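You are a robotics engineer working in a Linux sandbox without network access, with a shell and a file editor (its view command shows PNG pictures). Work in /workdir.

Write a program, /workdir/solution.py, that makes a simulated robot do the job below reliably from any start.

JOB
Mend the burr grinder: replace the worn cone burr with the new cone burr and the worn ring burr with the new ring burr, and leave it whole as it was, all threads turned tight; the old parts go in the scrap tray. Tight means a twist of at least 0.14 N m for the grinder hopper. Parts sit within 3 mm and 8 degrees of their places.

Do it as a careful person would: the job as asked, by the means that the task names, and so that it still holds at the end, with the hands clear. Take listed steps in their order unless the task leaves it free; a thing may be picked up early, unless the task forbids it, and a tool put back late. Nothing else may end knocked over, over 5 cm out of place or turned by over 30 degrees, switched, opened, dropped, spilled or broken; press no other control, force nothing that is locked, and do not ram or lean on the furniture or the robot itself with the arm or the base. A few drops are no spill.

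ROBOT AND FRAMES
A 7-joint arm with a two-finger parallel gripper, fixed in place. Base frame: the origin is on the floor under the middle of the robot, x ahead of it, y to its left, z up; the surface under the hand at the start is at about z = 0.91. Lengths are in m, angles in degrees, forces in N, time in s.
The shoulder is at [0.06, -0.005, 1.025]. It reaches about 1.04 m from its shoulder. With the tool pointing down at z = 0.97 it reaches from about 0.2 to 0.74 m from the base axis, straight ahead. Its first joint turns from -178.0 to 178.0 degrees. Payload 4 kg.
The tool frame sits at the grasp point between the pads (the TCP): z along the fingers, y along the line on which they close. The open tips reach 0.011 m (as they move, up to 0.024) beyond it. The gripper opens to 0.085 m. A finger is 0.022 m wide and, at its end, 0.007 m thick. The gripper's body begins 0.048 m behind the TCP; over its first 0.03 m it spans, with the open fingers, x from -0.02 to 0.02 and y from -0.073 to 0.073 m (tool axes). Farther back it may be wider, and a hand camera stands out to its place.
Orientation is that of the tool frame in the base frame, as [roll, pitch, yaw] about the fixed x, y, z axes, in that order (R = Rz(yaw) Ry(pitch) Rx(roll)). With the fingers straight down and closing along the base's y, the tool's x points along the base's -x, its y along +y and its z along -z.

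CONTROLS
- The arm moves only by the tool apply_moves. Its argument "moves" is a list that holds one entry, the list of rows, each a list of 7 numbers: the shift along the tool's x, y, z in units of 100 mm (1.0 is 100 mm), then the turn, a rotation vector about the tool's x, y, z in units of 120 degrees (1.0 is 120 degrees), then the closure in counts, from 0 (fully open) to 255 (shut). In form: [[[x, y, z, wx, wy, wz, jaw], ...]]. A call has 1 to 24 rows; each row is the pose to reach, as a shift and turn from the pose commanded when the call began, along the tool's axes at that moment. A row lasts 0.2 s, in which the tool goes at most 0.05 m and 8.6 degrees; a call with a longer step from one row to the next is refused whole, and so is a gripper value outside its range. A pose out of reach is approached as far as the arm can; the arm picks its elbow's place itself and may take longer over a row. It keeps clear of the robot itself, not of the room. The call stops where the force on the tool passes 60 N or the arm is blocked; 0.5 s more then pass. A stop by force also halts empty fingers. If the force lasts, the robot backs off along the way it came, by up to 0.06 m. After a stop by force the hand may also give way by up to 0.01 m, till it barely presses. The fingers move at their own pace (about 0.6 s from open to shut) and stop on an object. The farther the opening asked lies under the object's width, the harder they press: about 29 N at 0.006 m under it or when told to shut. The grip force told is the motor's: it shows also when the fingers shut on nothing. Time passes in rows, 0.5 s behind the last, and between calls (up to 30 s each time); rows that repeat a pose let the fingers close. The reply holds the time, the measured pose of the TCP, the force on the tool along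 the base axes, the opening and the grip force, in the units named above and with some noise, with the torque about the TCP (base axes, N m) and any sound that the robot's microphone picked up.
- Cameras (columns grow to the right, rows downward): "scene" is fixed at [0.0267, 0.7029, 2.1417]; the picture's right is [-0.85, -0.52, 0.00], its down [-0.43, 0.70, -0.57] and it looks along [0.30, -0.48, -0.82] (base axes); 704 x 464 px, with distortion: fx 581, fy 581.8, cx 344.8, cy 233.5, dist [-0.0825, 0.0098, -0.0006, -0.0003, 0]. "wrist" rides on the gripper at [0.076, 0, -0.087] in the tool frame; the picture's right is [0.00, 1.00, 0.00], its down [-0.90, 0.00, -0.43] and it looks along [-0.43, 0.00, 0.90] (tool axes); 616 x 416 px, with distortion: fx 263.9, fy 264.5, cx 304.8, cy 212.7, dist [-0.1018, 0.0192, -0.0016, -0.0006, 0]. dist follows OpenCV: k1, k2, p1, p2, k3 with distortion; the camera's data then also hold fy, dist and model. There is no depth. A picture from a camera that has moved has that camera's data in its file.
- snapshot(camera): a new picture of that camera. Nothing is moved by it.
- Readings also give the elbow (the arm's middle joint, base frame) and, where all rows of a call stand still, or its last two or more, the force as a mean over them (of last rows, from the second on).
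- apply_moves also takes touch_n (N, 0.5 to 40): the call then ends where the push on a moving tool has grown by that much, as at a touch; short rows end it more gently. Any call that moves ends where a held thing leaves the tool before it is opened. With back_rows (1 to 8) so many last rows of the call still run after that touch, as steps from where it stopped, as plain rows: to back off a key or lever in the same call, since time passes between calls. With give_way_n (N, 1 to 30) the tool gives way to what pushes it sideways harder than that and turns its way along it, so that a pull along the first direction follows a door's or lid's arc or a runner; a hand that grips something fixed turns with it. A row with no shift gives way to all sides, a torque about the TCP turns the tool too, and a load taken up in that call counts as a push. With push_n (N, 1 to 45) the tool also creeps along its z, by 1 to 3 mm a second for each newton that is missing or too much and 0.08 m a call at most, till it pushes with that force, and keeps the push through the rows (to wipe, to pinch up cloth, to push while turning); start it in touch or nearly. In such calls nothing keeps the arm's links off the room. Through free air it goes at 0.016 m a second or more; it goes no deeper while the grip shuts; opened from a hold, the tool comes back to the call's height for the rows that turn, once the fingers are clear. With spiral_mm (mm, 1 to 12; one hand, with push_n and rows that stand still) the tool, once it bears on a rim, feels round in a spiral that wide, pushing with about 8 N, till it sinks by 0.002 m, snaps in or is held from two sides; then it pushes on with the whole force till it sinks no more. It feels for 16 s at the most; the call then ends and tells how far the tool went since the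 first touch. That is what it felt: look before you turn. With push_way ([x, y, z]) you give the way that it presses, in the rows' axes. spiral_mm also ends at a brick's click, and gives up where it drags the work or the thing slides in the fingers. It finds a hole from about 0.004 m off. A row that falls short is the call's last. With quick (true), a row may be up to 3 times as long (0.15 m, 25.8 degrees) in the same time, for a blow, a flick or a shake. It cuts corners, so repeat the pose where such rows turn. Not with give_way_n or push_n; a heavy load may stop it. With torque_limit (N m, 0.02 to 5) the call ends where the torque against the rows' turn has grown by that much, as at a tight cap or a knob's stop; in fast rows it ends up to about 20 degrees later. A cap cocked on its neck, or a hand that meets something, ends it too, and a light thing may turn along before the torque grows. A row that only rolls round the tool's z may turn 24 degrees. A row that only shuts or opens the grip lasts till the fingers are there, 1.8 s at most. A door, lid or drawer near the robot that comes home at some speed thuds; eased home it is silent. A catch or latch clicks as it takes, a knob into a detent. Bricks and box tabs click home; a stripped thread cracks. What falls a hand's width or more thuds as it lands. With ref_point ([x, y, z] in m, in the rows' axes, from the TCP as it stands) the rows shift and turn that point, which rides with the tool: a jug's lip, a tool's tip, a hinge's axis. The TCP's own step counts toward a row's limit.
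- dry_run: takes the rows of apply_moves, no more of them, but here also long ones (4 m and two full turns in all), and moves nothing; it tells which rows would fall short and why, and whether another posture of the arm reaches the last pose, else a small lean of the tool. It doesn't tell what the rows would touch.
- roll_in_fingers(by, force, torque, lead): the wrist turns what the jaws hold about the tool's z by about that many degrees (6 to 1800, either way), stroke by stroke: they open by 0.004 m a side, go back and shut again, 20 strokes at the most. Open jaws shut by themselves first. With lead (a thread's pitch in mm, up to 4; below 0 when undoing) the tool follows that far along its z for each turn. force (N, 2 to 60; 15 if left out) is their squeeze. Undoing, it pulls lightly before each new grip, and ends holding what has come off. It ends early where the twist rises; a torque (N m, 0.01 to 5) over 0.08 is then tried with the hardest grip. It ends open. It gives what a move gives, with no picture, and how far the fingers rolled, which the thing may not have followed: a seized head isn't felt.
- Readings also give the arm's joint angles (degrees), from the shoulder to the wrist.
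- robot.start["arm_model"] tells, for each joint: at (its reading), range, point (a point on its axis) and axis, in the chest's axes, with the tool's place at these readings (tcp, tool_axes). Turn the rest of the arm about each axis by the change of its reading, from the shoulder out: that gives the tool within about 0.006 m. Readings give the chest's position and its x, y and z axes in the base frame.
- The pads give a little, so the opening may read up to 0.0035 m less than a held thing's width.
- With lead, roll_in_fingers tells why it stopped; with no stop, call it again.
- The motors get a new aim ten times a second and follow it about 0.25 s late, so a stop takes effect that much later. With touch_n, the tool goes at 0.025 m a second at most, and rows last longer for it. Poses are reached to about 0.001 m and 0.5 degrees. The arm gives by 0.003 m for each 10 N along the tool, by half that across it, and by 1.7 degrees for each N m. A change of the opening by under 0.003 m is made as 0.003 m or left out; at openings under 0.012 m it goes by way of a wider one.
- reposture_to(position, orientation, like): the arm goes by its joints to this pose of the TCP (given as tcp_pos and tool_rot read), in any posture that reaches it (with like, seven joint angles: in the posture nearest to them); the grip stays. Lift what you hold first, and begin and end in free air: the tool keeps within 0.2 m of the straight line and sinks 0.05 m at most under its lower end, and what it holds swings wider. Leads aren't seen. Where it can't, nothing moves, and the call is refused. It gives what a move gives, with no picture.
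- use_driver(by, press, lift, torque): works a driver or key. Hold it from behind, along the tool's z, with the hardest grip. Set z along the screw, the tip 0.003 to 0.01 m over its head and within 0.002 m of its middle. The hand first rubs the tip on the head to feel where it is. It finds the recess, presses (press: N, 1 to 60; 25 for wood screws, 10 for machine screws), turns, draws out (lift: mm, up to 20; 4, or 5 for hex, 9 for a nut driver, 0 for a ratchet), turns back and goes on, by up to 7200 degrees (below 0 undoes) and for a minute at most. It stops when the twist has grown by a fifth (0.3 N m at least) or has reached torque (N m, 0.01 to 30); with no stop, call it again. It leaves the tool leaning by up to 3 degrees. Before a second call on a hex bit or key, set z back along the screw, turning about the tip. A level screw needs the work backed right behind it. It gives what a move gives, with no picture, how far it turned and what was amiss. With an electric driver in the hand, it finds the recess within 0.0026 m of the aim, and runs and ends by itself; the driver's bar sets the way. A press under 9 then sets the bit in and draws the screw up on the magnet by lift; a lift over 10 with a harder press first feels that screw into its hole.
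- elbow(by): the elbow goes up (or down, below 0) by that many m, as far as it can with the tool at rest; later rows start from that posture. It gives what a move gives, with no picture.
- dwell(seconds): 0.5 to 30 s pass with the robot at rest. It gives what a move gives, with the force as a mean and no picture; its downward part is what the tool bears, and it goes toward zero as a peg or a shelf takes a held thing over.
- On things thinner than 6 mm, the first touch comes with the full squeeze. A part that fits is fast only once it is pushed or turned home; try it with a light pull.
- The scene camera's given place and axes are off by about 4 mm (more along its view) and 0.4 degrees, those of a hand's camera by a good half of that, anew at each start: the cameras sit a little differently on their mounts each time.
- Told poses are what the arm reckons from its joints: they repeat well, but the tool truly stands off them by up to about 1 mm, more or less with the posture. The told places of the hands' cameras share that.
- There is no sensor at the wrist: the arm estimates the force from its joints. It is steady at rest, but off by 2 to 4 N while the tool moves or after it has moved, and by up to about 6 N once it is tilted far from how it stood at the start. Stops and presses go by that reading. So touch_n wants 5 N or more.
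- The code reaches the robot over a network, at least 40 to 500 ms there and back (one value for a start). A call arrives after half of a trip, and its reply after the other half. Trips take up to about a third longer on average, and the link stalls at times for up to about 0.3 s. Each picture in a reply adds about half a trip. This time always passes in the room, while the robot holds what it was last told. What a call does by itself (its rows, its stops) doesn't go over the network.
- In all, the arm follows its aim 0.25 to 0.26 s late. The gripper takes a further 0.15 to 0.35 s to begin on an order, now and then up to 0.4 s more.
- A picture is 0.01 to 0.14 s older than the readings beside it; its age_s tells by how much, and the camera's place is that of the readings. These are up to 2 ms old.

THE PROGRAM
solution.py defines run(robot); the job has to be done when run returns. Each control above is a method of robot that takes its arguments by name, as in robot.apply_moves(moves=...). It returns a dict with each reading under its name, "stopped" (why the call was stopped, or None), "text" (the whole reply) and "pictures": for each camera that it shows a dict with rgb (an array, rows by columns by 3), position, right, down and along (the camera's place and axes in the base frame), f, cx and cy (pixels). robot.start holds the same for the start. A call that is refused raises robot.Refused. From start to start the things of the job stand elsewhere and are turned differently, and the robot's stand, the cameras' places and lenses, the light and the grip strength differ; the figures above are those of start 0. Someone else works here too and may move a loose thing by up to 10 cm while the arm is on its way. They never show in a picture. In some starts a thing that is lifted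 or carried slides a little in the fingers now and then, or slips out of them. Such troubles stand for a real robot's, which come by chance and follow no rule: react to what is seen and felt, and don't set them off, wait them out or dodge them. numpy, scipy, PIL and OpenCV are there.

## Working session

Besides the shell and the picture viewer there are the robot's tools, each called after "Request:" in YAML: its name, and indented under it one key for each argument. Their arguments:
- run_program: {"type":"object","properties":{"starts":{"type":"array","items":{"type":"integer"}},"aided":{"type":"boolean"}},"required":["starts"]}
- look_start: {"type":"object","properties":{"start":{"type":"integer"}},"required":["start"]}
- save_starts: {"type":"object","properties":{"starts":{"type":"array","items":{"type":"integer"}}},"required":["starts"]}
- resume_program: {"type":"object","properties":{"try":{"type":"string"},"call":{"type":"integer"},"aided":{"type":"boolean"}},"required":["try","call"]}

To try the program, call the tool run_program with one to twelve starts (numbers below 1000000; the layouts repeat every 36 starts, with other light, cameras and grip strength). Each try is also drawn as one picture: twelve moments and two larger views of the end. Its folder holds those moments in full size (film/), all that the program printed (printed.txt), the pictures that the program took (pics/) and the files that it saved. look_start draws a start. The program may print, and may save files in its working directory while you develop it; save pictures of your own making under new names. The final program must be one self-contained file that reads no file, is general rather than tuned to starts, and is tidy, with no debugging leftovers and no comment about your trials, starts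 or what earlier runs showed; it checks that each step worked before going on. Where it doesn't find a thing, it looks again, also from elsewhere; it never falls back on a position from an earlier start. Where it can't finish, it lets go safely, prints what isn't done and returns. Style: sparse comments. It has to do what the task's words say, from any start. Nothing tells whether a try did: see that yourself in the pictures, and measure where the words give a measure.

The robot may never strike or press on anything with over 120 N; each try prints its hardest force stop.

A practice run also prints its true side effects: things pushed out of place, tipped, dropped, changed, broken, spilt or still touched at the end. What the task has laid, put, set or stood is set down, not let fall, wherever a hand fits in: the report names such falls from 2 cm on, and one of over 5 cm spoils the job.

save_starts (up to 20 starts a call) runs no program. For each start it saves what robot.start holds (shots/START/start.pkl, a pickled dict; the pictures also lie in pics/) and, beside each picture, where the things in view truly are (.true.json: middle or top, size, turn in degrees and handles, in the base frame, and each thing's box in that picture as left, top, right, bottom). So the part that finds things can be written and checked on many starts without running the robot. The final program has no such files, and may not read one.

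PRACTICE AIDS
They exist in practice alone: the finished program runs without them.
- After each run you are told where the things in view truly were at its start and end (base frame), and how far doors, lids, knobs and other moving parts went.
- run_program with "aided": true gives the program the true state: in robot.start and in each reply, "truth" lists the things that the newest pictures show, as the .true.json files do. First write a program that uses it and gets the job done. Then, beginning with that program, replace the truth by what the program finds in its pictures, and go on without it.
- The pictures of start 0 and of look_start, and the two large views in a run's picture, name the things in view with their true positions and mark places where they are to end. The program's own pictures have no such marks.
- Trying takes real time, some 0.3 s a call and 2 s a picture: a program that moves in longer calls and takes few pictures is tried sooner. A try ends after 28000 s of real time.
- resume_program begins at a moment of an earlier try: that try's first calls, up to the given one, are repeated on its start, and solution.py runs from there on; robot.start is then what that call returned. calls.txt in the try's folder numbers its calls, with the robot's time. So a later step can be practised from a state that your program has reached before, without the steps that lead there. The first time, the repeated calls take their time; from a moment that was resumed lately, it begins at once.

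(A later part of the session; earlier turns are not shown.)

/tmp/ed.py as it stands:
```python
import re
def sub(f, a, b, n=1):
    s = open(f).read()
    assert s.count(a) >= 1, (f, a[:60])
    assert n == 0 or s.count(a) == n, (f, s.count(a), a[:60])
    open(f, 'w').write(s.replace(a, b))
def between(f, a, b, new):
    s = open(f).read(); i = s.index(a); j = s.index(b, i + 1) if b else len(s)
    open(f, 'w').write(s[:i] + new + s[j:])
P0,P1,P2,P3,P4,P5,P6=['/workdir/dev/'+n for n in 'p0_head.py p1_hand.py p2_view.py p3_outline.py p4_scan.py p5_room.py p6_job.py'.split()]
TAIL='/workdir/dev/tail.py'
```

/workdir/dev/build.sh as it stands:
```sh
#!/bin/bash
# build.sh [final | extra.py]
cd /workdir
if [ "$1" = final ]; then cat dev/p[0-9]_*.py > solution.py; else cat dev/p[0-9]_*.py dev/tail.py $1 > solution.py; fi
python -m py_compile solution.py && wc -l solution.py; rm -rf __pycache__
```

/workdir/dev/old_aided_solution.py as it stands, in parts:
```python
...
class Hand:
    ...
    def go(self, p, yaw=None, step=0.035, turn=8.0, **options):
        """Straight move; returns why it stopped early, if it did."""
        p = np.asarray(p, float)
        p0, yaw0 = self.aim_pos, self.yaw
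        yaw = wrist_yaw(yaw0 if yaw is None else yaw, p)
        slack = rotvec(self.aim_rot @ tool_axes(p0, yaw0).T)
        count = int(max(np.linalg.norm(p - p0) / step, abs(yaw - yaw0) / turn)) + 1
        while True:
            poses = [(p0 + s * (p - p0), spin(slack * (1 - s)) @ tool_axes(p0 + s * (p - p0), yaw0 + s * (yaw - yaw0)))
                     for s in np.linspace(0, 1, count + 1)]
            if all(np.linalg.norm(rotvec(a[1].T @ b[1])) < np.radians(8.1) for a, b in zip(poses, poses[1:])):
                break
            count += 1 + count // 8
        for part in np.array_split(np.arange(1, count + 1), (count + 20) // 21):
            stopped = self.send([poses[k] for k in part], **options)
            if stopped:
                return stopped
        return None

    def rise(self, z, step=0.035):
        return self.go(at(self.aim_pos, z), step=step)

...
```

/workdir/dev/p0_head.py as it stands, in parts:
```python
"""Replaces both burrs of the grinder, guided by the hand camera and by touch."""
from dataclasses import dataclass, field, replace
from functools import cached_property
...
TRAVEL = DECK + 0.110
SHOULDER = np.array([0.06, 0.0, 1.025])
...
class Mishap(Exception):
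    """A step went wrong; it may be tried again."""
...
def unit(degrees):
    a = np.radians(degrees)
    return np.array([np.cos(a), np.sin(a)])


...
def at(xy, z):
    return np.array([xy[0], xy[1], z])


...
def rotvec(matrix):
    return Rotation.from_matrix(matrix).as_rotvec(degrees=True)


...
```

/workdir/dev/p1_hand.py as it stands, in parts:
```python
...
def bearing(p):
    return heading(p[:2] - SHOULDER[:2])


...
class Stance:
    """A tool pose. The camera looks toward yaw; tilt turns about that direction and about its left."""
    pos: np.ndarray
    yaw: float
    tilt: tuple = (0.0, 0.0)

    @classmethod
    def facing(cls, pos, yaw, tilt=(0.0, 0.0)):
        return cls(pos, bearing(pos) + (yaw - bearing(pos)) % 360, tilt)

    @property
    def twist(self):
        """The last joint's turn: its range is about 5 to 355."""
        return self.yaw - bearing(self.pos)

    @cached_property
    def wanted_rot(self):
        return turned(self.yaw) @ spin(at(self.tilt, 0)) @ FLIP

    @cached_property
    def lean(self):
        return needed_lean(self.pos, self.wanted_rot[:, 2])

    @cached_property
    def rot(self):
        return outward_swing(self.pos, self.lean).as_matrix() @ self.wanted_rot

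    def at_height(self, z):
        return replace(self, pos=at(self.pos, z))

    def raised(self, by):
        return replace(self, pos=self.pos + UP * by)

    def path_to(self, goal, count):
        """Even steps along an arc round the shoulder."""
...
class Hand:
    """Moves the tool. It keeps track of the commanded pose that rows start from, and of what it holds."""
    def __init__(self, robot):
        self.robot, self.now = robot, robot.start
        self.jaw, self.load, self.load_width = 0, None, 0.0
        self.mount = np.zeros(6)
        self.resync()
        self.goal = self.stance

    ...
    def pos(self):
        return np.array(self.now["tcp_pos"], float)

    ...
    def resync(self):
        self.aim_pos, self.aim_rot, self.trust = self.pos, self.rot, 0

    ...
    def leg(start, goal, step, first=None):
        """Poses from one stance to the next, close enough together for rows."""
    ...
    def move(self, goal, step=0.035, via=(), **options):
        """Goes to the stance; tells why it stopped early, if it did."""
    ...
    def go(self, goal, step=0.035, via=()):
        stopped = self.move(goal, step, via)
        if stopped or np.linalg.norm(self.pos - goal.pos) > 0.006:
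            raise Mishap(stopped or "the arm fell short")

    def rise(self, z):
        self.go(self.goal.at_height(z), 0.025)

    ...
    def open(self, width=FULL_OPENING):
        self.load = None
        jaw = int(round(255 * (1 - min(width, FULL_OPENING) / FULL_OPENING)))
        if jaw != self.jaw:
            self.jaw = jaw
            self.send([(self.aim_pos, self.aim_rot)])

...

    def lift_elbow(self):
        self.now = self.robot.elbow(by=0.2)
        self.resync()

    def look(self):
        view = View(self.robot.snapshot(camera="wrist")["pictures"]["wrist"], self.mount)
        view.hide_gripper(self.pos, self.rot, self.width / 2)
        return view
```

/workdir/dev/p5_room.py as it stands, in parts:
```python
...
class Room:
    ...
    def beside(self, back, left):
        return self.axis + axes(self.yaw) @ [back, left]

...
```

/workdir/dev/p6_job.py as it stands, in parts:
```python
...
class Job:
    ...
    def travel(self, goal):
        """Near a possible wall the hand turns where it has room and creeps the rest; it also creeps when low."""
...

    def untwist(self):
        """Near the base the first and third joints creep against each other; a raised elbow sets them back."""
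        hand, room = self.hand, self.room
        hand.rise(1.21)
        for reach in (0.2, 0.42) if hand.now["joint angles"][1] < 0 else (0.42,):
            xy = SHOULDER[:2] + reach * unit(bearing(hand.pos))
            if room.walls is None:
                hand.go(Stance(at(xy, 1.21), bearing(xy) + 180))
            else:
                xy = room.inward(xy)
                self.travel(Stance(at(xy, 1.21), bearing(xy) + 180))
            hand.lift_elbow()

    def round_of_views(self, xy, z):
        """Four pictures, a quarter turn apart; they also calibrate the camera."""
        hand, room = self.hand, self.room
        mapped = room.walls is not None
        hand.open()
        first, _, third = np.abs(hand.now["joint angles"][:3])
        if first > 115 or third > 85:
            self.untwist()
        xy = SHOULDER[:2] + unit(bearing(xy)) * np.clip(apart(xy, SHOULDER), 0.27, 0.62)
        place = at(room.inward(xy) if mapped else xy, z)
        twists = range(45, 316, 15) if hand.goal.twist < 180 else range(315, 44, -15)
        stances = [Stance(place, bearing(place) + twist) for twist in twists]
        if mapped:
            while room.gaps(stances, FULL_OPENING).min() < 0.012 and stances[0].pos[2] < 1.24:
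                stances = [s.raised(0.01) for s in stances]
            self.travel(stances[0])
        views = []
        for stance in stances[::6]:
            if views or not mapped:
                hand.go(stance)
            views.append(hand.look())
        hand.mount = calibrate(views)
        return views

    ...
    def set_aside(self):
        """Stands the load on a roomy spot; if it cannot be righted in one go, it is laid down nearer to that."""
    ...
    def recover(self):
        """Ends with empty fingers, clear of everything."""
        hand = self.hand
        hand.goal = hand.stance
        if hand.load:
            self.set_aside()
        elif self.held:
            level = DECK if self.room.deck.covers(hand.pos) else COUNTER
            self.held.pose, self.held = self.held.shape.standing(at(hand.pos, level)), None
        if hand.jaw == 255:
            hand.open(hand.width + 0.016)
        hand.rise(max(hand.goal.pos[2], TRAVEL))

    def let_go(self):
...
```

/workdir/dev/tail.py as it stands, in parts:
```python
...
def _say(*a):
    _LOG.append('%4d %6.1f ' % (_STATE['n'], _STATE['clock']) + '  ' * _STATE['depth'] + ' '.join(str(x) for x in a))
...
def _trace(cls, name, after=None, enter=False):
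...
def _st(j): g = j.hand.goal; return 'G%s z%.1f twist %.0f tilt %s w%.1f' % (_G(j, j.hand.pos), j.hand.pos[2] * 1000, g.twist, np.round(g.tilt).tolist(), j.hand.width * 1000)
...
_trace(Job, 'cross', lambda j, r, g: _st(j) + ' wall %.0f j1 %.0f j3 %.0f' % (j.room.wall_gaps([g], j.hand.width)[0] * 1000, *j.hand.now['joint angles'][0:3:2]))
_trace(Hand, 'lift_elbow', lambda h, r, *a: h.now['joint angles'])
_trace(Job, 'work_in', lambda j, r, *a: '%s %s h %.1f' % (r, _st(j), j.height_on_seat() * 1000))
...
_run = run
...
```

Request:
run_program:
  starts: [12,25,32,28,23,17]

```text
start 12: the program ran to its end; ended at 12 s after 4 calls; force stops 0; side effects: none; picture: runs/023_start12/film.png
truly, at the start (base frame, m): new cone burr middle [0.564, 0.108, 0.936], turned -70.0 degrees; new ring burr middle [0.603, 0.23, 0.923], turned -33.0 degrees; grinder hopper middle [0.55, -0.05, 1.099], turned -90.0 degrees; scrap tray top [0.46, -0.224, 0.914], turned -79.0 degrees; burr grinder middle [0.538, -0.05, 0.994], turned -90.0 degrees; spares pad middle [0.527, 0.147, 0.912], turned -114.0 degrees; scrap tray middle [0.46, -0.224, 0.924], turned -79.0 degrees; grinder leaflet middle [0.772, -0.035, 1.043], turned -94.0 degrees
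truly, at the end (base frame, m): new cone burr middle [0.564, 0.108, 0.936], turned -70.0 degrees; new ring burr middle [0.603, 0.23, 0.923], turned -33.0 degrees; grinder hopper middle [0.55, -0.05, 1.099], turned -90.0 degrees; worn cone burr middle [0.55, -0.05, 1.082], turned -90.0 degrees; worn ring burr middle [0.55, -0.05, 1.073], turned -90.0 degrees; scrap tray top [0.46, -0.224, 0.914], turned -79.0 degrees; burr grinder middle [0.538, -0.05, 0.994], turned -90.0 degrees; spares pad middle [0.527, 0.147, 0.912], turned -114.0 degrees; scrap tray middle [0.46, -0.224, 0.924], turned -79.0 degrees; grinder leaflet middle [0.772, -0.035, 1.043], turned -94.0 degrees
[-120.1, -23.2, -74.7, 69.3, -24.9, 115.0, -144.3]
0 9.7 [-1.9, 14.4, -0.4, 55.8, 0.2, 109.8, -0.1] [0.4599, -0.0103, 1.2297] None
1 10.6 [-2.0, 14.3, -0.5, 55.8, 0.2, 109.8, -0.1] [0.4597, -0.0105, 1.2299] None
2 11.4 [-2.0, 14.3, -0.5, 55.8, 0.2, 109.8, -0.1] [0.4598, -0.0105, 1.2299] None
4 calls

start 25: the program ran to its end; ended at 12 s after 4 calls; force stops 0; side effects: none; picture: runs/023_start25/film.png
truly, at the start (base frame, m): new cone burr middle [0.27, 0.161, 0.932], turned 62.0 degrees; new ring burr middle [0.431, 0.195, 0.927], turned 35.0 degrees; grinder hopper middle [0.45, 0.05, 1.099], turned -90.0 degrees; scrap tray top [0.417, -0.156, 0.914], turned -92.0 degrees; burr grinder middle [0.438, 0.05, 0.994], turned -90.0 degrees; scrap tray middle [0.417, -0.156, 0.924], turned -92.0 degrees; spares pad middle [0.403, 0.233, 0.912], turned -94.0 degrees; grinder leaflet middle [0.651, 0.068, 1.043], turned -94.0 degrees
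truly, at the end (base frame, m): new cone burr middle [0.27, 0.161, 0.932], turned 62.0 degrees; new ring burr middle [0.431, 0.195, 0.927], turned 35.0 degrees; grinder hopper middle [0.45, 0.05, 1.099], turned -90.0 degrees; worn cone burr middle [0.45, 0.05, 1.082], turned -90.0 degrees; worn ring burr middle [0.45, 0.05, 1.073], turned -90.0 degrees; scrap tray top [0.417, -0.156, 0.914], turned -92.0 degrees; burr grinder middle [0.438, 0.05, 0.994], turned -90.0 degrees; grinder leaflet middle [0.651, 0.068, 1.043], turned -94.0 degrees; spares pad middle [0.403, 0.233, 0.912], turned -94.0 degrees; scrap tray middle [0.417, -0.156, 0.924], turned -92.0 degrees
[-113.2, -26.6, -69.8, 69.5, -28.0, 117.1, -148.4]
0 9.8 [6.3, 14.4, -0.9, 55.7, 0.4, 109.9, -0.3] [0.4574, 0.0486, 1.23] None
1 10.7 [6.3, 14.4, -0.9, 55.7, 0.4, 109.9, -0.3] [0.4573, 0.0485, 1.2301] None
2 11.4 [6.3, 14.4, -0.9, 55.7, 0.4, 109.9, -0.3] [0.4573, 0.0485, 1.23] None
4 calls

start 32: the program ran to its end; ended at 11 s after 4 calls; force stops 0; side effects: none; picture: runs/023_start32/film.png
truly, at the start (base frame, m): new cone burr middle [0.689, -0.254, 0.932], turned -158.0 degrees; new ring burr middle [0.461, -0.095, 0.926], turned -2.0 degrees; grinder hopper middle [0.46, -0.318, 1.099], turned -135.0 degrees; scrap tray top [0.306, -0.455, 0.914], turned -142.0 degrees; spares pad middle [0.552, -0.127, 0.912], turned -135.0 degrees; burr grinder middle [0.451, -0.309, 0.994], turned -135.0 degrees
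truly, at the end (base frame, m): new cone burr middle [0.689, -0.254, 0.932], turned -158.0 degrees; new ring burr middle [0.461, -0.095, 0.926], turned -2.0 degrees; grinder hopper middle [0.46, -0.318, 1.099], turned -135.0 degrees; spares pad middle [0.552, -0.127, 0.912], turned -135.0 degrees; burr grinder middle [0.451, -0.309, 0.994], turned -135.0 degrees
[-123.9, -25.3, -72.1, 69.1, -26.9, 116.3, -139.1]
0 9.3 [-5.7, 14.5, -2.3, 55.5, 0.5, 110.1, -0.2] [0.4587, -0.0279, 1.2304] None
1 10.0 [-5.8, 14.5, -2.3, 55.5, 0.5, 110.1, -0.3] [0.4587, -0.028, 1.2303] None
2 10.8 [-5.8, 14.5, -2.3, 55.5, 0.5, 110.1, -0.3] [0.4587, -0.028, 1.2304] None
4 calls

start 28: the program ran to its end; ended at 11 s after 4 calls; force stops 0; side effects: none; picture: runs/023_start28/film.png
truly, at the start (base frame, m): new cone burr middle [0.304, 0.078, 0.932], turned 50.0 degrees; new ring burr middle [0.263, 0.27, 0.923], turned 180.0 degrees; grinder hopper middle [0.45, 0.0, 1.099], turned -90.0 degrees; scrap tray top [0.438, -0.18, 0.914], turned -72.0 degrees; burr grinder middle [0.438, 0.0, 0.994], turned -90.0 degrees; spares pad middle [0.38, 0.2, 0.912], turned -90.0 degrees; scrap tray middle [0.438, -0.18, 0.924], turned -72.0 degrees; grinder leaflet middle [0.658, -0.025, 1.043], turned -87.0 degrees
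truly, at the end (base frame, m): new cone burr middle [0.304, 0.078, 0.932], turned 50.0 degrees; new ring burr middle [0.263, 0.27, 0.923], turned 180.0 degrees; grinder hopper middle [0.45, 0.0, 1.099], turned -90.0 degrees; worn cone burr middle [0.45, 0.0, 1.082], turned -90.0 degrees; worn ring burr middle [0.45, 0.0, 1.073], turned -90.0 degrees; scrap tray top [0.438, -0.18, 0.914], turned -72.0 degrees; burr grinder middle [0.438, 0.0, 0.994], turned -90.0 degrees; grinder leaflet middle [0.658, -0.025, 1.043], turned -87.0 degrees; spares pad middle [0.38, 0.2, 0.912], turned -90.0 degrees; scrap tray middle [0.438, -0.18, 0.924], turned -72.0 degrees
[-55.6, 27.8, -106.5, 69.3, 29.7, 115.8, 141.1]
0 9.4 [2.4, 14.5, -0.7, 55.6, 0.0, 110.0, 0.2] [0.4594, 0.0222, 1.2297] None
1 10.2 [2.4, 14.5, -0.7, 55.6, 0.0, 110.0, 0.3] [0.4594, 0.0221, 1.2297] None
2 11.0 [2.4, 14.5, -0.7, 55.6, 0.0, 110.0, 0.3] [0.4594, 0.0221, 1.2297] None
4 calls

start 23: the program ran to its end; ended at 12 s after 4 calls; force stops 0; side effects: none; picture: runs/023_start23/film.png
truly, at the start (base frame, m): new cone burr middle [0.34, 0.057, 0.932], turned 151.0 degrees; new ring burr middle [0.359, 0.189, 0.927], turned -121.0 degrees; grinder hopper middle [0.45, -0.05, 1.099], turned -90.0 degrees; scrap tray top [0.427, -0.249, 0.914], turned -88.0 degrees; burr grinder middle [0.438, -0.05, 0.994], turned -90.0 degrees; spares pad middle [0.37, 0.189, 0.912], turned -80.0 degrees; scrap tray middle [0.427, -0.249, 0.924], turned -88.0 degrees; grinder leaflet middle [0.655, -0.152, 1.043], turned -96.0 degrees
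truly, at the end (base frame, m): new cone burr middle [0.34, 0.057, 0.932], turned 151.0 degrees; new ring burr middle [0.359, 0.189, 0.927], turned -121.0 degrees; grinder hopper middle [0.45, -0.05, 1.099], turned -90.0 degrees; worn cone burr middle [0.45, -0.05, 1.082], turned -90.0 degrees; worn ring burr middle [0.45, -0.05, 1.073], turned -90.0 degrees; scrap tray top [0.427, -0.249, 0.914], turned -88.0 degrees; burr grinder middle [0.438, -0.05, 0.994], turned -90.0 degrees; grinder leaflet middle [0.655, -0.152, 1.043], turned -96.0 degrees; scrap tray middle [0.427, -0.249, 0.924], turned -88.0 degrees; spares pad middle [0.37, 0.189, 0.912], turned -80.0 degrees
[65.7, 22.7, 111.9, 72.3, -23.2, 114.6, -142.2]
0 9.8 [-2.2, 14.5, 3.4, 55.5, -0.6, 110.2, 0.6] [0.4592, -0.0309, 1.2301] None
1 10.9 [-2.2, 14.5, 3.5, 55.5, -0.6, 110.2, 0.6] [0.4592, -0.0309, 1.2301] None
2 11.9 [-2.2, 14.5, 3.5, 55.5, -0.6, 110.2, 0.6] [0.4592, -0.0309, 1.2302] None
4 calls

start 17: the program ran to its end; ended at 12 s after 4 calls; force stops 0; side effects: none; picture: runs/023_start17/film.png
truly, at the start (base frame, m): new cone burr middle [0.581, 0.135, 0.932], turned 61.0 degrees; new ring burr middle [0.335, 0.116, 0.923], turned -157.0 degrees; grinder hopper middle [0.5, 0.0, 1.099], turned -90.0 degrees; worn cone burr middle [0.5, 0.0, 1.082], turned -90.0 degrees; scrap tray top [0.435, -0.18, 0.914], turned -97.0 degrees; burr grinder middle [0.488, 0.0, 0.994], turned -90.0 degrees; scrap tray middle [0.435, -0.18, 0.924], turned -97.0 degrees; spares pad middle [0.43, 0.2, 0.912], turned -90.0 degrees; grinder leaflet middle [0.727, -0.125, 1.043], turned -92.0 degrees
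truly, at the end (base frame, m): new cone burr middle [0.581, 0.135, 0.932], turned 61.0 degrees; new ring burr middle [0.335, 0.116, 0.923], turned -157.0 degrees; grinder hopper middle [0.5, 0.0, 1.099], turned -90.0 degrees; worn cone burr middle [0.5, 0.0, 1.082], turned -90.0 degrees; worn ring burr middle [0.5, 0.0, 1.073], turned -90.0 degrees; scrap tray top [0.435, -0.18, 0.914], turned -97.0 degrees; burr grinder middle [0.488, 0.0, 0.994], turned -90.0 degrees; scrap tray middle [0.435, -0.18, 0.924], turned -97.0 degrees; grinder leaflet middle [0.727, -0.125, 1.043], turned -92.0 degrees; spares pad middle [0.43, 0.2, 0.912], turned -90.0 degrees
[102.4, -13.8, 81.2, 72.4, 14.3, 109.0, 163.3]
0 10.6 [0.4, 14.4, 0.0, 55.6, 0.3, 110.1, 0.3] [0.4597, 0.0024, 1.2303] None
1 11.4 [0.4, 14.4, 0.0, 55.6, 0.3, 110.1, 0.3] [0.4597, 0.0025, 1.2304] None
2 12.3 [0.4, 14.4, 0.0, 55.6, 0.3, 110.1, 0.3] [0.4597, 0.0025, 1.2304] None
4 calls
```

```bash
cd /workdir && cat > /tmp/e2.py <<'E'
exec(open('/tmp/ed.py').read())
between(P1, '    def lift_elbow', '    def look', '''    @property
    def twisted(self):
        """Near the base the first and third joints creep against each other."""
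        first, _, third = np.abs(self.now["joint angles"][:3])
        return self.fell_short or first > 115 or third > 85

    def plain_posture(self):
        toward = bearing(self.pos)
        self.goal = Stance(at(SHOULDER[:2] + 0.40 * unit(toward), 1.23), toward + 180)
        angles = Rotation.from_matrix(self.goal.rot).as_euler("xyz", degrees=True)
        self.now = self.robot.reposture_to(position=self.goal.pos.tolist(), orientation=angles.tolist(),
                                           like=[toward, 14, 0, 56, 0, 110, 0])
        self.resync()
        self.fell_short = False
        self.go(self.goal)

''')
sub(P1, "        self.mount = np.zeros(6)\n", "        self.mount, self.fell_short = np.zeros(6), False\n")
sub(P1, '''        if stopped or np.linalg.norm(self.pos - goal.pos) > 0.006:
            raise Mishap(stopped or "the arm fell short")
''', '''        if stopped:
            raise Mishap(stopped)
        if np.linalg.norm(self.pos - goal.pos) > 0.006:
            self.fell_short = True
            raise Mishap("the arm fell short")
''')
between(P6, '    def untwist', '    def round_of_views', '''    def untwist(self):
        hand, room = self.hand, self.room
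        hand.move(hand.goal.at_height(1.22), 0.025)
        if room.walls is not None:
            toward = bearing(room.beside(-0.1, 0))
            with suppress(Mishap):
                self.travel(Stance(at(SHOULDER[:2] + 0.35 * unit(toward), 1.22), toward + hand.goal.twist))
        hand.plain_posture()

''')
sub(P0, "from dataclasses import", "from contextlib import suppress\nfrom dataclasses import")
sub(P6, '''        first, _, third = np.abs(hand.now["joint angles"][:3])
        if first > 115 or third > 85:
''', '''        if hand.twisted:
''')
sub(P6, '''        hand.goal = hand.stance
        if hand.load:
            self.set_aside()
''', '''        hand.goal = hand.stance
        if hand.load:
            if hand.fell_short:
                self.untwist()
            self.set_aside()
''')
sub(P6, '''        hand.rise(max(hand.goal.pos[2], TRAVEL))
''', '''        if hand.twisted:
            self.untwist()
        hand.rise(max(hand.goal.pos[2], TRAVEL))
''')
sub(TAIL, "_trace(Hand, 'lift_elbow'", "_trace(Hand, 'plain_posture'")
E
python /tmp/e2.py && cat > dev/x_drop.py <<'E'
# practice only: lets parts go in mid-carry to exercise the recovery
_DROPS = {'worn ring burr': 1, 'worn cone burr': 1, 'new cone burr': 3, 'new ring burr': 3, 'hopper': 0}
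def experiment(robot):
    rng = np.random.default_rng(int(abs(sum(robot.start['joint angles'])) * 1000 + robot.start['pictures']['scene']['rgb'].sum()) + _SEED)
    left = dict(_DROPS); jobs = []
    init = Job.__init__
    def init2(self, r): init(self, r); jobs.append(self)
    Job.__init__ = init2
    go = Hand.go
    def go2(hand, goal, step=0.035, via=()):
        j = jobs[0]
        if hand.load and len(via) > 1 and left[j.held.name] and max(s.pos[2] for s in [hand.goal, *via]) > 1.11 and (j.held.fitted is False):
            way = [*via, goal]; ends = [hand.stance] + way
            poses = sum([hand.leg(a, b, step) for a, b in zip(ends, ends[1:])], [])
            k = int(rng.integers(0, max(1, len(poses) - 1))); poses = poses[:k + 4]
            if len(poses) <= 24:
                left[j.held.name] -= 1
                jaw = int(255 * (1 - min(hand.width + 0.012, 0.085) / 0.0851))
                rows = [[*map(float, hand.aim_rot.T @ (p - hand.aim_pos) * 10), *map(float, rotvec(hand.aim_rot.T @ r) / 120), 255 if i < k else jaw] for i, (p, r) in enumerate(poses)]
                hand.now = robot.apply_moves(moves=[rows]); hand.resync(); hand.load = None; hand.jaw = jaw
                robot.dwell(seconds=2)
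                _say('!! DROP', j.held.name, _st(j))
                raise Mishap('dropped on purpose')
        return go(hand, goal, step, via)
    Hand.go = go2
    Job.fit_hopper = Job.fit_hopper if _DROPS['hopper'] else (lambda self: None)
    _run(robot)
_SEED = 0
E
dev/build.sh dev/x_drop.py
```

```text
1745 solution.py
```

Request:
run_program:
  starts: [25,27,29,30,31,33,34,35]
  aided: true

```text
start 25: the program ran to its end; ended at 814 s after 388 calls; force stops 0; side effects: none; picture: runs/024_start25/film.png
truly, at the start (base frame, m): new cone burr middle [0.27, 0.161, 0.932], turned 62.0 degrees; new ring burr middle [0.431, 0.195, 0.927], turned 35.0 degrees; grinder hopper middle [0.45, 0.05, 1.099], turned -90.0 degrees; scrap tray top [0.417, -0.156, 0.914], turned -92.0 degrees; burr grinder middle [0.438, 0.05, 0.994], turned -90.0 degrees; scrap tray middle [0.417, -0.156, 0.924], turned -92.0 degrees; spares pad middle [0.403, 0.233, 0.912], turned -94.0 degrees; grinder leaflet middle [0.651, 0.068, 1.043], turned -94.0 degrees
truly, at the end (base frame, m): new cone burr middle [0.401, 0.1, 1.082], turned 102.0 degrees; new ring burr middle [0.431, 0.195, 0.927], turned 35.0 degrees; grinder hopper middle [0.269, 0.283, 0.949], turned 77.0 degrees; worn cone burr middle [0.415, -0.185, 0.936], turned -178.0 degrees; worn ring burr middle [0.415, -0.127, 0.927], turned -148.0 degrees; scrap tray top [0.416, -0.157, 0.914], turned -90.0 degrees; scrap tray middle [0.416, -0.157, 0.924], turned -90.0 degrees; burr grinder middle [0.438, 0.05, 0.994], turned -90.0 degrees
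truly, parts that move: tap spout turns from 0 (shut) to 60 (open) degrees: 0 at the start, 0 to 0 on the way, 0 at the end; tap lever turns from 0 (shut) to 40 (open) degrees: 0 at the start, 0 to 0 on the way, 0 at the end
Stopped because the new cone burr is not in sight. Not done: fit the new cone burr; fit the new ring burr; screw on the hopper.
388 calls !! SOUND thud|!! DROP worn ring burr G[-10.0, -120.7] z1026.9 twist 183 tilt [0, 0] w55.8|!! Mishap in cross: dropped on purpose|!! DROP worn cone burr G[-29.2, -238.1] z1013.5 twist 183 tilt [0, 0] w25.7|!! Mishap in cross: dropped on purpose|!! Mishap in take: the worn cone burr is no longer where it was seen|!! DROP new cone burr G[-19.9, 22.1] z1154.5 twist 183 tilt [0, 0] w25.7|!! Mishap in cross: dropped on purpose|!! Lost in find: the new cone burr is not in sight|!! Lost in find: the new cone burr is not in sight

start 27: the program ran to its end; ended at 718 s after 305 calls; force stops 0; side effects: none; picture: runs/024_start27/film.png
truly, at the start (base frame, m): new cone burr middle [0.244, 0.181, 0.932], turned -29.0 degrees; new ring burr middle [0.527, 0.341, 0.923], turned -139.0 degrees; grinder hopper middle [0.45, 0.1, 1.099], turned -90.0 degrees; scrap tray top [0.415, -0.083, 0.914], turned -70.0 degrees; scrap tray middle [0.415, -0.083, 0.924], turned -70.0 degrees; burr grinder middle [0.438, 0.1, 0.994], turned -90.0 degrees; grinder leaflet middle [0.657, 0.042, 1.043], turned -86.0 degrees
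truly, at the end (base frame, m): new cone burr middle [0.244, 0.181, 0.932], turned -29.0 degrees; new ring burr middle [0.527, 0.341, 0.923], turned -139.0 degrees; grinder hopper middle [0.246, 0.306, 0.949], turned -125.0 degrees; worn cone burr middle [0.45, 0.1, 1.082], turned -90.0 degrees; worn ring burr middle [0.405, -0.049, 0.927], turned -170.0 degrees; scrap tray top [0.415, -0.083, 0.914], turned -70.0 degrees; tap spout middle [0.65, 0.704, 1.182], turned to 0.0 degrees (shut 0.0, open 60.0); spares pad middle [0.38, 0.3, 0.912], turned -90.0 degrees; burr grinder middle [0.437, 0.1, 0.994], turned -90.0 degrees; tap lever middle [0.728, 0.644, 0.982], turned to 0.0 degrees (shut 0.0, open 40.0); grinder leaflet middle [0.657, 0.042, 1.043], turned -86.0 degrees
truly, parts that move: tap spout turns from 0 (shut) to 60 (open) degrees: 0 at the start, 0 to 0 on the way, 0 at the end; tap lever turns from 0 (shut) to 40 (open) degrees: 0 at the start, 0 to 0 on the way, 0 at the end
Stopped because the worn ring burr is not in sight. Not done: put the worn ring burr in the tray; put the worn cone burr in the tray; fit the new cone burr; fit the new ring burr; screw on the hopper.
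305 calls !! DROP worn ring burr G[-48.2, -153.9] z997.5 twist 176 tilt [0, 0] w55.7|!! Mishap in cross: dropped on purpose|!! Lost in find: the worn ring burr is not in sight|!! Lost in find: the worn ring burr is not in sight

start 29: the program ran to its end; ended at 605 s after 268 calls; force stops 0; side effects: worn ring was dropped, not set down; picture: runs/024_start29/film.png
truly, at the start (base frame, m): new cone burr middle [0.495, 0.232, 0.932], turned -17.0 degrees; new ring burr middle [0.267, 0.107, 0.923], turned -134.0 degrees; grinder hopper middle [0.451, 0.098, 1.099], turned -72.0 degrees; worn cone burr middle [0.451, 0.098, 1.082], turned -91.0 degrees; worn ring burr middle [0.451, 0.099, 1.073], turned -91.0 degrees; scrap tray top [0.414, -0.077, 0.914], turned -110.0 degrees; burr grinder middle [0.438, 0.099, 0.994], turned -91.0 degrees; grinder leaflet middle [0.643, 0.077, 1.043], turned -93.0 degrees; scrap tray middle [0.414, -0.077, 0.924], turned -110.0 degrees; spares pad middle [0.38, 0.3, 0.912], turned -90.0 degrees
truly, at the end (base frame, m): new cone burr middle [0.495, 0.232, 0.932], turned -17.0 degrees; new ring burr middle [0.267, 0.107, 0.923], turned -134.0 degrees; grinder hopper middle [0.246, 0.245, 0.949], turned 86.0 degrees; worn cone burr middle [0.451, 0.098, 1.082], turned -91.0 degrees; scrap tray top [0.413, -0.082, 0.914], turned -112.0 degrees; spares pad middle [0.38, 0.3, 0.912], turned -90.0 degrees; burr grinder middle [0.438, 0.099, 0.994], turned -91.0 degrees
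truly, parts that move: tap spout turns from 0 (shut) to 60 (open) degrees: 0 at the start, 0 to 0 on the way, 0 at the end; tap lever turns from 0 (shut) to 40 (open) degrees: 0 at the start, 0 to 0 on the way, 0 at the end
Stopped because the worn ring burr is not in sight. Not done: put the worn ring burr in the tray; put the worn cone burr in the tray; fit the new cone burr; fit the new ring burr; screw on the hopper.
268 calls !! MOVED scrap tray [0.414, -0.077, 0.924] -110.0 -> [0.413, -0.082, 0.924] -112.0|!! SOUND thud|!! DROP worn ring burr G[-6.6, -95.2] z1117.4 twist 176 tilt [0, 0] w55.7|!! Mishap in cross: dropped on purpose|!! Lost in find: the worn ring burr is not in sight|!! Lost in find: the worn ring burr is not in sight

start 30: the program ran to its end; ended at 900 s after 426 calls; force stops 0; side effects: none; picture: runs/024_start30/film.png
truly, at the start (base frame, m): new cone burr middle [0.493, 0.329, 0.932], turned -87.0 degrees; new ring burr middle [0.309, 0.153, 0.923], turned -131.0 degrees; grinder hopper middle [0.45, 0.05, 1.099], turned -90.0 degrees; worn cone burr middle [0.45, 0.05, 1.082], turned -90.0 degrees; worn ring burr middle [0.45, 0.05, 1.073], turned -90.0 degrees; scrap tray top [0.392, -0.118, 0.914], turned -85.0 degrees; burr grinder middle [0.438, 0.05, 0.994], turned -90.0 degrees; grinder leaflet middle [0.669, 0.072, 1.043], turned -85.0 degrees; spares pad middle [0.38, 0.25, 0.912], turned -90.0 degrees; scrap tray middle [0.392, -0.118, 0.924], turned -85.0 degrees
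truly, at the end (base frame, m): new cone burr middle [0.439, 0.128, 0.92], turned -172.0 degrees; new ring burr middle [0.309, 0.153, 0.923], turned -131.0 degrees; grinder hopper middle [0.246, 0.271, 0.949], turned 84.0 degrees; worn ring burr middle [0.39, -0.085, 0.927], turned -121.0 degrees; tap spout middle [0.65, 0.654, 1.182], turned to 0.0 degrees (shut 0.0, open 60.0); spares pad middle [0.38, 0.25, 0.912], turned -90.0 degrees; grinder leaflet middle [0.669, 0.072, 1.043], turned -85.0 degrees; burr grinder middle [0.438, 0.05, 0.994], turned -90.0 degrees; tap lever middle [0.728, 0.594, 0.982], turned to 0.0 degrees (shut 0.0, open 40.0)
truly, parts that move: tap spout turns from 0 (shut) to 60 (open) degrees: 0 at the start, 0 to 0 on the way, 0 at the end; tap lever turns from 0 (shut) to 40 (open) degrees: 0 at the start, 0 to 0 on the way, 0 at the end
Stopped because the new cone burr is not in sight. Not done: fit the new cone burr; fit the new ring burr; screw on the hopper.
426 calls !! MOVED scrap tray [0.392, -0.118, 0.924] -85.0 -> [0.391, -0.113, 0.924] -85.0|!! DROP worn ring burr G[-61.1, -136.9] z998.2 twist 183 tilt [0, 0] w55.6|!! Mishap in cross: dropped on purpose|!! MOVED scrap tray [0.391, -0.113, 0.924] -85.0 -> [0.393, -0.113, 0.924] -85.0|!! DROP worn cone burr G[-54.0, -193.6] z1013.6 twist 183 tilt [0, 0] w25.6|!! Mishap in cross: dropped on purpose|!! DROP new cone burr G[36.6, 99.1] z1135.8 twist 183 tilt [0, 0] w25.6|!! Mishap in cross: dropped on purpose|!! SOUND thud|!! DROP new cone burr G[-0.1, -0.4] z1155.2 twist 209 tilt [0, 0] w26.9|!! Mishap in

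start 31: the program ran to its end; ended at 1333 s after 565 calls; force stops 0; side effects: none; picture: runs/024_start31/film.png
truly, at the start (base frame, m): new cone burr middle [0.502, 0.244, 0.932], turned -127.0 degrees; new ring burr middle [0.515, 0.329, 0.923], turned 64.0 degrees; grinder hopper middle [0.45, 0.05, 1.099], turned -90.0 degrees; worn cone burr middle [0.45, 0.05, 1.082], turned -90.0 degrees; worn ring burr middle [0.45, 0.05, 1.073], turned -90.0 degrees; scrap tray top [0.461, -0.164, 0.914], turned -87.0 degrees; burr grinder middle [0.438, 0.05, 0.994], turned -90.0 degrees; grinder leaflet middle [0.66, -0.046, 1.043], turned -94.0 degrees; spares pad middle [0.38, 0.25, 0.912], turned -90.0 degrees; scrap tray middle [0.461, -0.164, 0.924], turned -87.0 degrees
truly, at the end (base frame, m): new cone burr middle [0.454, 0.136, 0.92], turned -53.0 degrees; new ring burr middle [0.515, 0.329, 0.923], turned 64.0 degrees; grinder hopper middle [0.246, 0.233, 0.949], turned 74.0 degrees; worn cone burr middle [0.462, -0.195, 0.936], turned -46.0 degrees; worn ring burr middle [0.461, -0.135, 0.927], turned -169.0 degrees; scrap tray top [0.461, -0.164, 0.914], turned -87.0 degrees; scrap tray middle [0.461, -0.164, 0.924], turned -87.0 degrees; burr grinder middle [0.437, 0.05, 0.994], turned -90.0 degrees
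truly, parts that move: tap lever turns from 0 (shut) to 40 (open) degrees: 0 at the start, 0 to 0 on the way, 0 at the end; tap spout turns from 0 (shut) to 60 (open) degrees: 0 at the start, 0 to 0 on the way, 0 at the end
Stopped because the new cone burr is not in sight. Not done: fit the new cone burr; fit the new ring burr; screw on the hopper.
565 calls !! SOUND thud|!! DROP worn ring burr G[19.2, -88.9] z1117.2 twist 183 tilt [0, 0] w55.6|!! Mishap in cross: dropped on purpose|!! SOUND thud|!! DROP worn cone burr G[31.1, -137.1] z1013.8 twist 183 tilt [0, 0] w25.5|!! Mishap in cross: dropped on purpose|!! DROP new cone burr G[36.0, 108.1] z1097.4 twist 181 tilt [0, 0] w25.5|!! Mishap in cross: dropped on purpose|!! Mishap in take: the new cone burr is no longer where it was seen|!! Mishap in take: the fingers did not get hold of the new cone burr|!! Lost in find: the new cone burr is not in sight|!! Lost in find: the new cone burr is not in

start 33: the program ran to its end; ended at 675 s after 288 calls; force stops 0; side effects: worn cone was dropped, not set down; picture: runs/024_start33/film.png
truly, at the start (base frame, m): new cone burr middle [0.285, 0.157, 0.932], turned -168.0 degrees; new ring burr middle [0.578, 0.173, 0.923], turned 121.0 degrees; grinder hopper middle [0.5, 0.0, 1.099], turned -90.0 degrees; scrap tray top [0.523, -0.169, 0.914], turned -84.0 degrees; burr grinder middle [0.488, 0.0, 0.994], turned -90.0 degrees; spares pad middle [0.43, 0.2, 0.912], turned -90.0 degrees; scrap tray middle [0.523, -0.169, 0.924], turned -84.0 degrees; grinder leaflet middle [0.731, -0.058, 1.043], turned -91.0 degrees
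truly, at the end (base frame, m): new cone burr middle [0.285, 0.157, 0.932], turned -168.0 degrees; new ring burr middle [0.578, 0.173, 0.923], turned 121.0 degrees; grinder hopper middle [0.342, -0.15, 0.949], turned 1.0 degrees; spares pad middle [0.43, 0.2, 0.912], turned -90.0 degrees; burr grinder middle [0.487, 0.0, 0.994], turned -90.0 degrees
truly, parts that move: tap spout turns from 0 (shut) to 60 (open) degrees: 0 at the start, 0 to 0 on the way, 0 at the end; tap lever turns from 0 (shut) to 40 (open) degrees: 0 at the start, 0 to 0 on the way, 0 at the end
Stopped because the worn cone burr is not in sight. Not done: put the worn cone burr in the tray; fit the new cone burr; fit the new ring burr; screw on the hopper.
288 calls !! MOVED scrap tray [0.523, -0.169, 0.924] -84.0 -> [0.509, -0.174, 0.924] -80.0|!! MOVED grinder leaflet [0.731, -0.058, 1.043] -91.0 -> [0.734, -0.058, 1.043] -91.0|!! SOUND thud|!! DROP worn ring burr G[13.3, -61.1] z1127.4 twist 180 tilt [0, 0] w56.2|!! Mishap in cross: dropped on purpose|!! MOVED scrap tray [0.509, -0.174, 0.924] -80.0 -> [0.509, -0.176, 0.924] -80.0|!! SOUND thud|!! DROP worn cone burr G[20.4, -150.6] z1012.9 twist 180 tilt [0, 0] w26.6|!! Mishap in cross: dropped on purpose|!! Lost in find: the worn cone burr is not in sight|!! Lost in find: the worn cone burr is not in

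start 34: the program ran to its end; ended at 630 s after 274 calls; force stops 0; side effects: worn ring was dropped, not set down; picture: runs/024_start34/film.png
truly, at the start (base frame, m): new cone burr middle [0.291, -0.011, 0.932], turned -136.0 degrees; new ring burr middle [0.416, 0.194, 0.927], turned -58.0 degrees; grinder hopper middle [0.5, -0.05, 1.099], turned -90.0 degrees; scrap tray top [0.502, -0.289, 0.914], turned -114.0 degrees; burr grinder middle [0.488, -0.05, 0.994], turned -90.0 degrees; spares pad middle [0.471, 0.167, 0.912], turned -92.0 degrees; scrap tray middle [0.502, -0.289, 0.924], turned -114.0 degrees; grinder leaflet middle [0.71, -0.046, 1.043], turned -92.0 degrees
truly, at the end (base frame, m): new cone burr middle [0.291, -0.011, 0.932], turned -136.0 degrees; new ring burr middle [0.416, 0.194, 0.927], turned -58.0 degrees; grinder hopper middle [0.342, -0.198, 0.949], turned 2.0 degrees; worn cone burr middle [0.5, -0.05, 1.082], turned -90.0 degrees; scrap tray top [0.497, -0.306, 0.914], turned -112.0 degrees; spares pad middle [0.471, 0.167, 0.912], turned -92.0 degrees; burr grinder middle [0.488, -0.05, 0.994], turned -90.0 degrees
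truly, parts that move: tap spout turns from 0 (shut) to 60 (open) degrees: 0 at the start, 0 to 0 on the way, 0 at the end; tap lever turns from 0 (shut) to 40 (open) degrees: 0 at the start, 0 to 0 on the way, 0 at the end
Stopped because the worn ring burr is not in sight. Not done: put the worn ring burr in the tray; put the worn cone burr in the tray; fit the new cone burr; fit the new ring burr; screw on the hopper.
274 calls !! MOVED scrap tray [0.502, -0.289, 0.924] -114.0 -> [0.497, -0.306, 0.924] -112.0|!! SOUND thud|!! DROP worn ring burr G[18.5, -90.5] z1117.5 twist 176 tilt [0, 0] w55.7|!! Mishap in cross: dropped on purpose|!! Lost in find: the worn ring burr is not in sight|!! Lost in find: the worn ring burr is not in sight

start 35: the program ran to its end; ended at 673 s after 271 calls; force stops 0; side effects: none; picture: runs/024_start35/film.png
truly, at the start (base frame, m): new cone burr middle [0.596, -0.191, 0.932], turned 66.0 degrees; new ring burr middle [0.476, -0.273, 0.926], turned -72.0 degrees; grinder hopper middle [0.389, -0.389, 1.099], turned -135.0 degrees; scrap tray top [0.199, -0.523, 0.914], turned -118.0 degrees; spares pad middle [0.433, -0.209, 0.912], turned -116.0 degrees; burr grinder middle [0.38, -0.38, 0.994], turned -135.0 degrees; grinder leaflet middle [0.533, -0.519, 1.043], turned -140.0 degrees
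truly, at the end (base frame, m): new cone burr middle [0.596, -0.191, 0.932], turned 66.0 degrees; new ring burr middle [0.476, -0.273, 0.926], turned -72.0 degrees; grinder hopper middle [0.245, -0.247, 0.949], turned -18.0 degrees; worn cone burr middle [0.311, -0.505, 0.92], turned -102.0 degrees; worn ring burr middle [0.215, -0.495, 0.927], turned 176.0 degrees; spares pad middle [0.433, -0.209, 0.912], turned -116.0 degrees; burr grinder middle [0.38, -0.38, 0.994], turned -135.0 degrees
truly, parts that move: tap spout turns from 0 (shut) to 60 (open) degrees: 0 at the start, 0 to 0 on the way, 0 at the end; tap lever turns from 0 (shut) to 40 (open) degrees: 0 at the start, 0 to 0 on the way, 0 at the end
Stopped because the worn cone burr is not in sight. Not done: put the worn cone burr in the tray; fit the new cone burr; fit the new ring burr; screw on the hopper.
271 calls !! SOUND thud|!! DROP worn ring burr G[-19.2, -120.1] z1058.4 twist 180 tilt [0, 0] w56.0|!! Mishap in cross: dropped on purpose|!! DROP worn cone burr G[-11.7, -199.9] z1014.0 twist 180 tilt [0, 0] w25.5|!! Mishap in cross: dropped on purpose|!! Lost in find: the worn cone burr is not in sight|!! Lost in find: the worn cone burr is not in sight
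```

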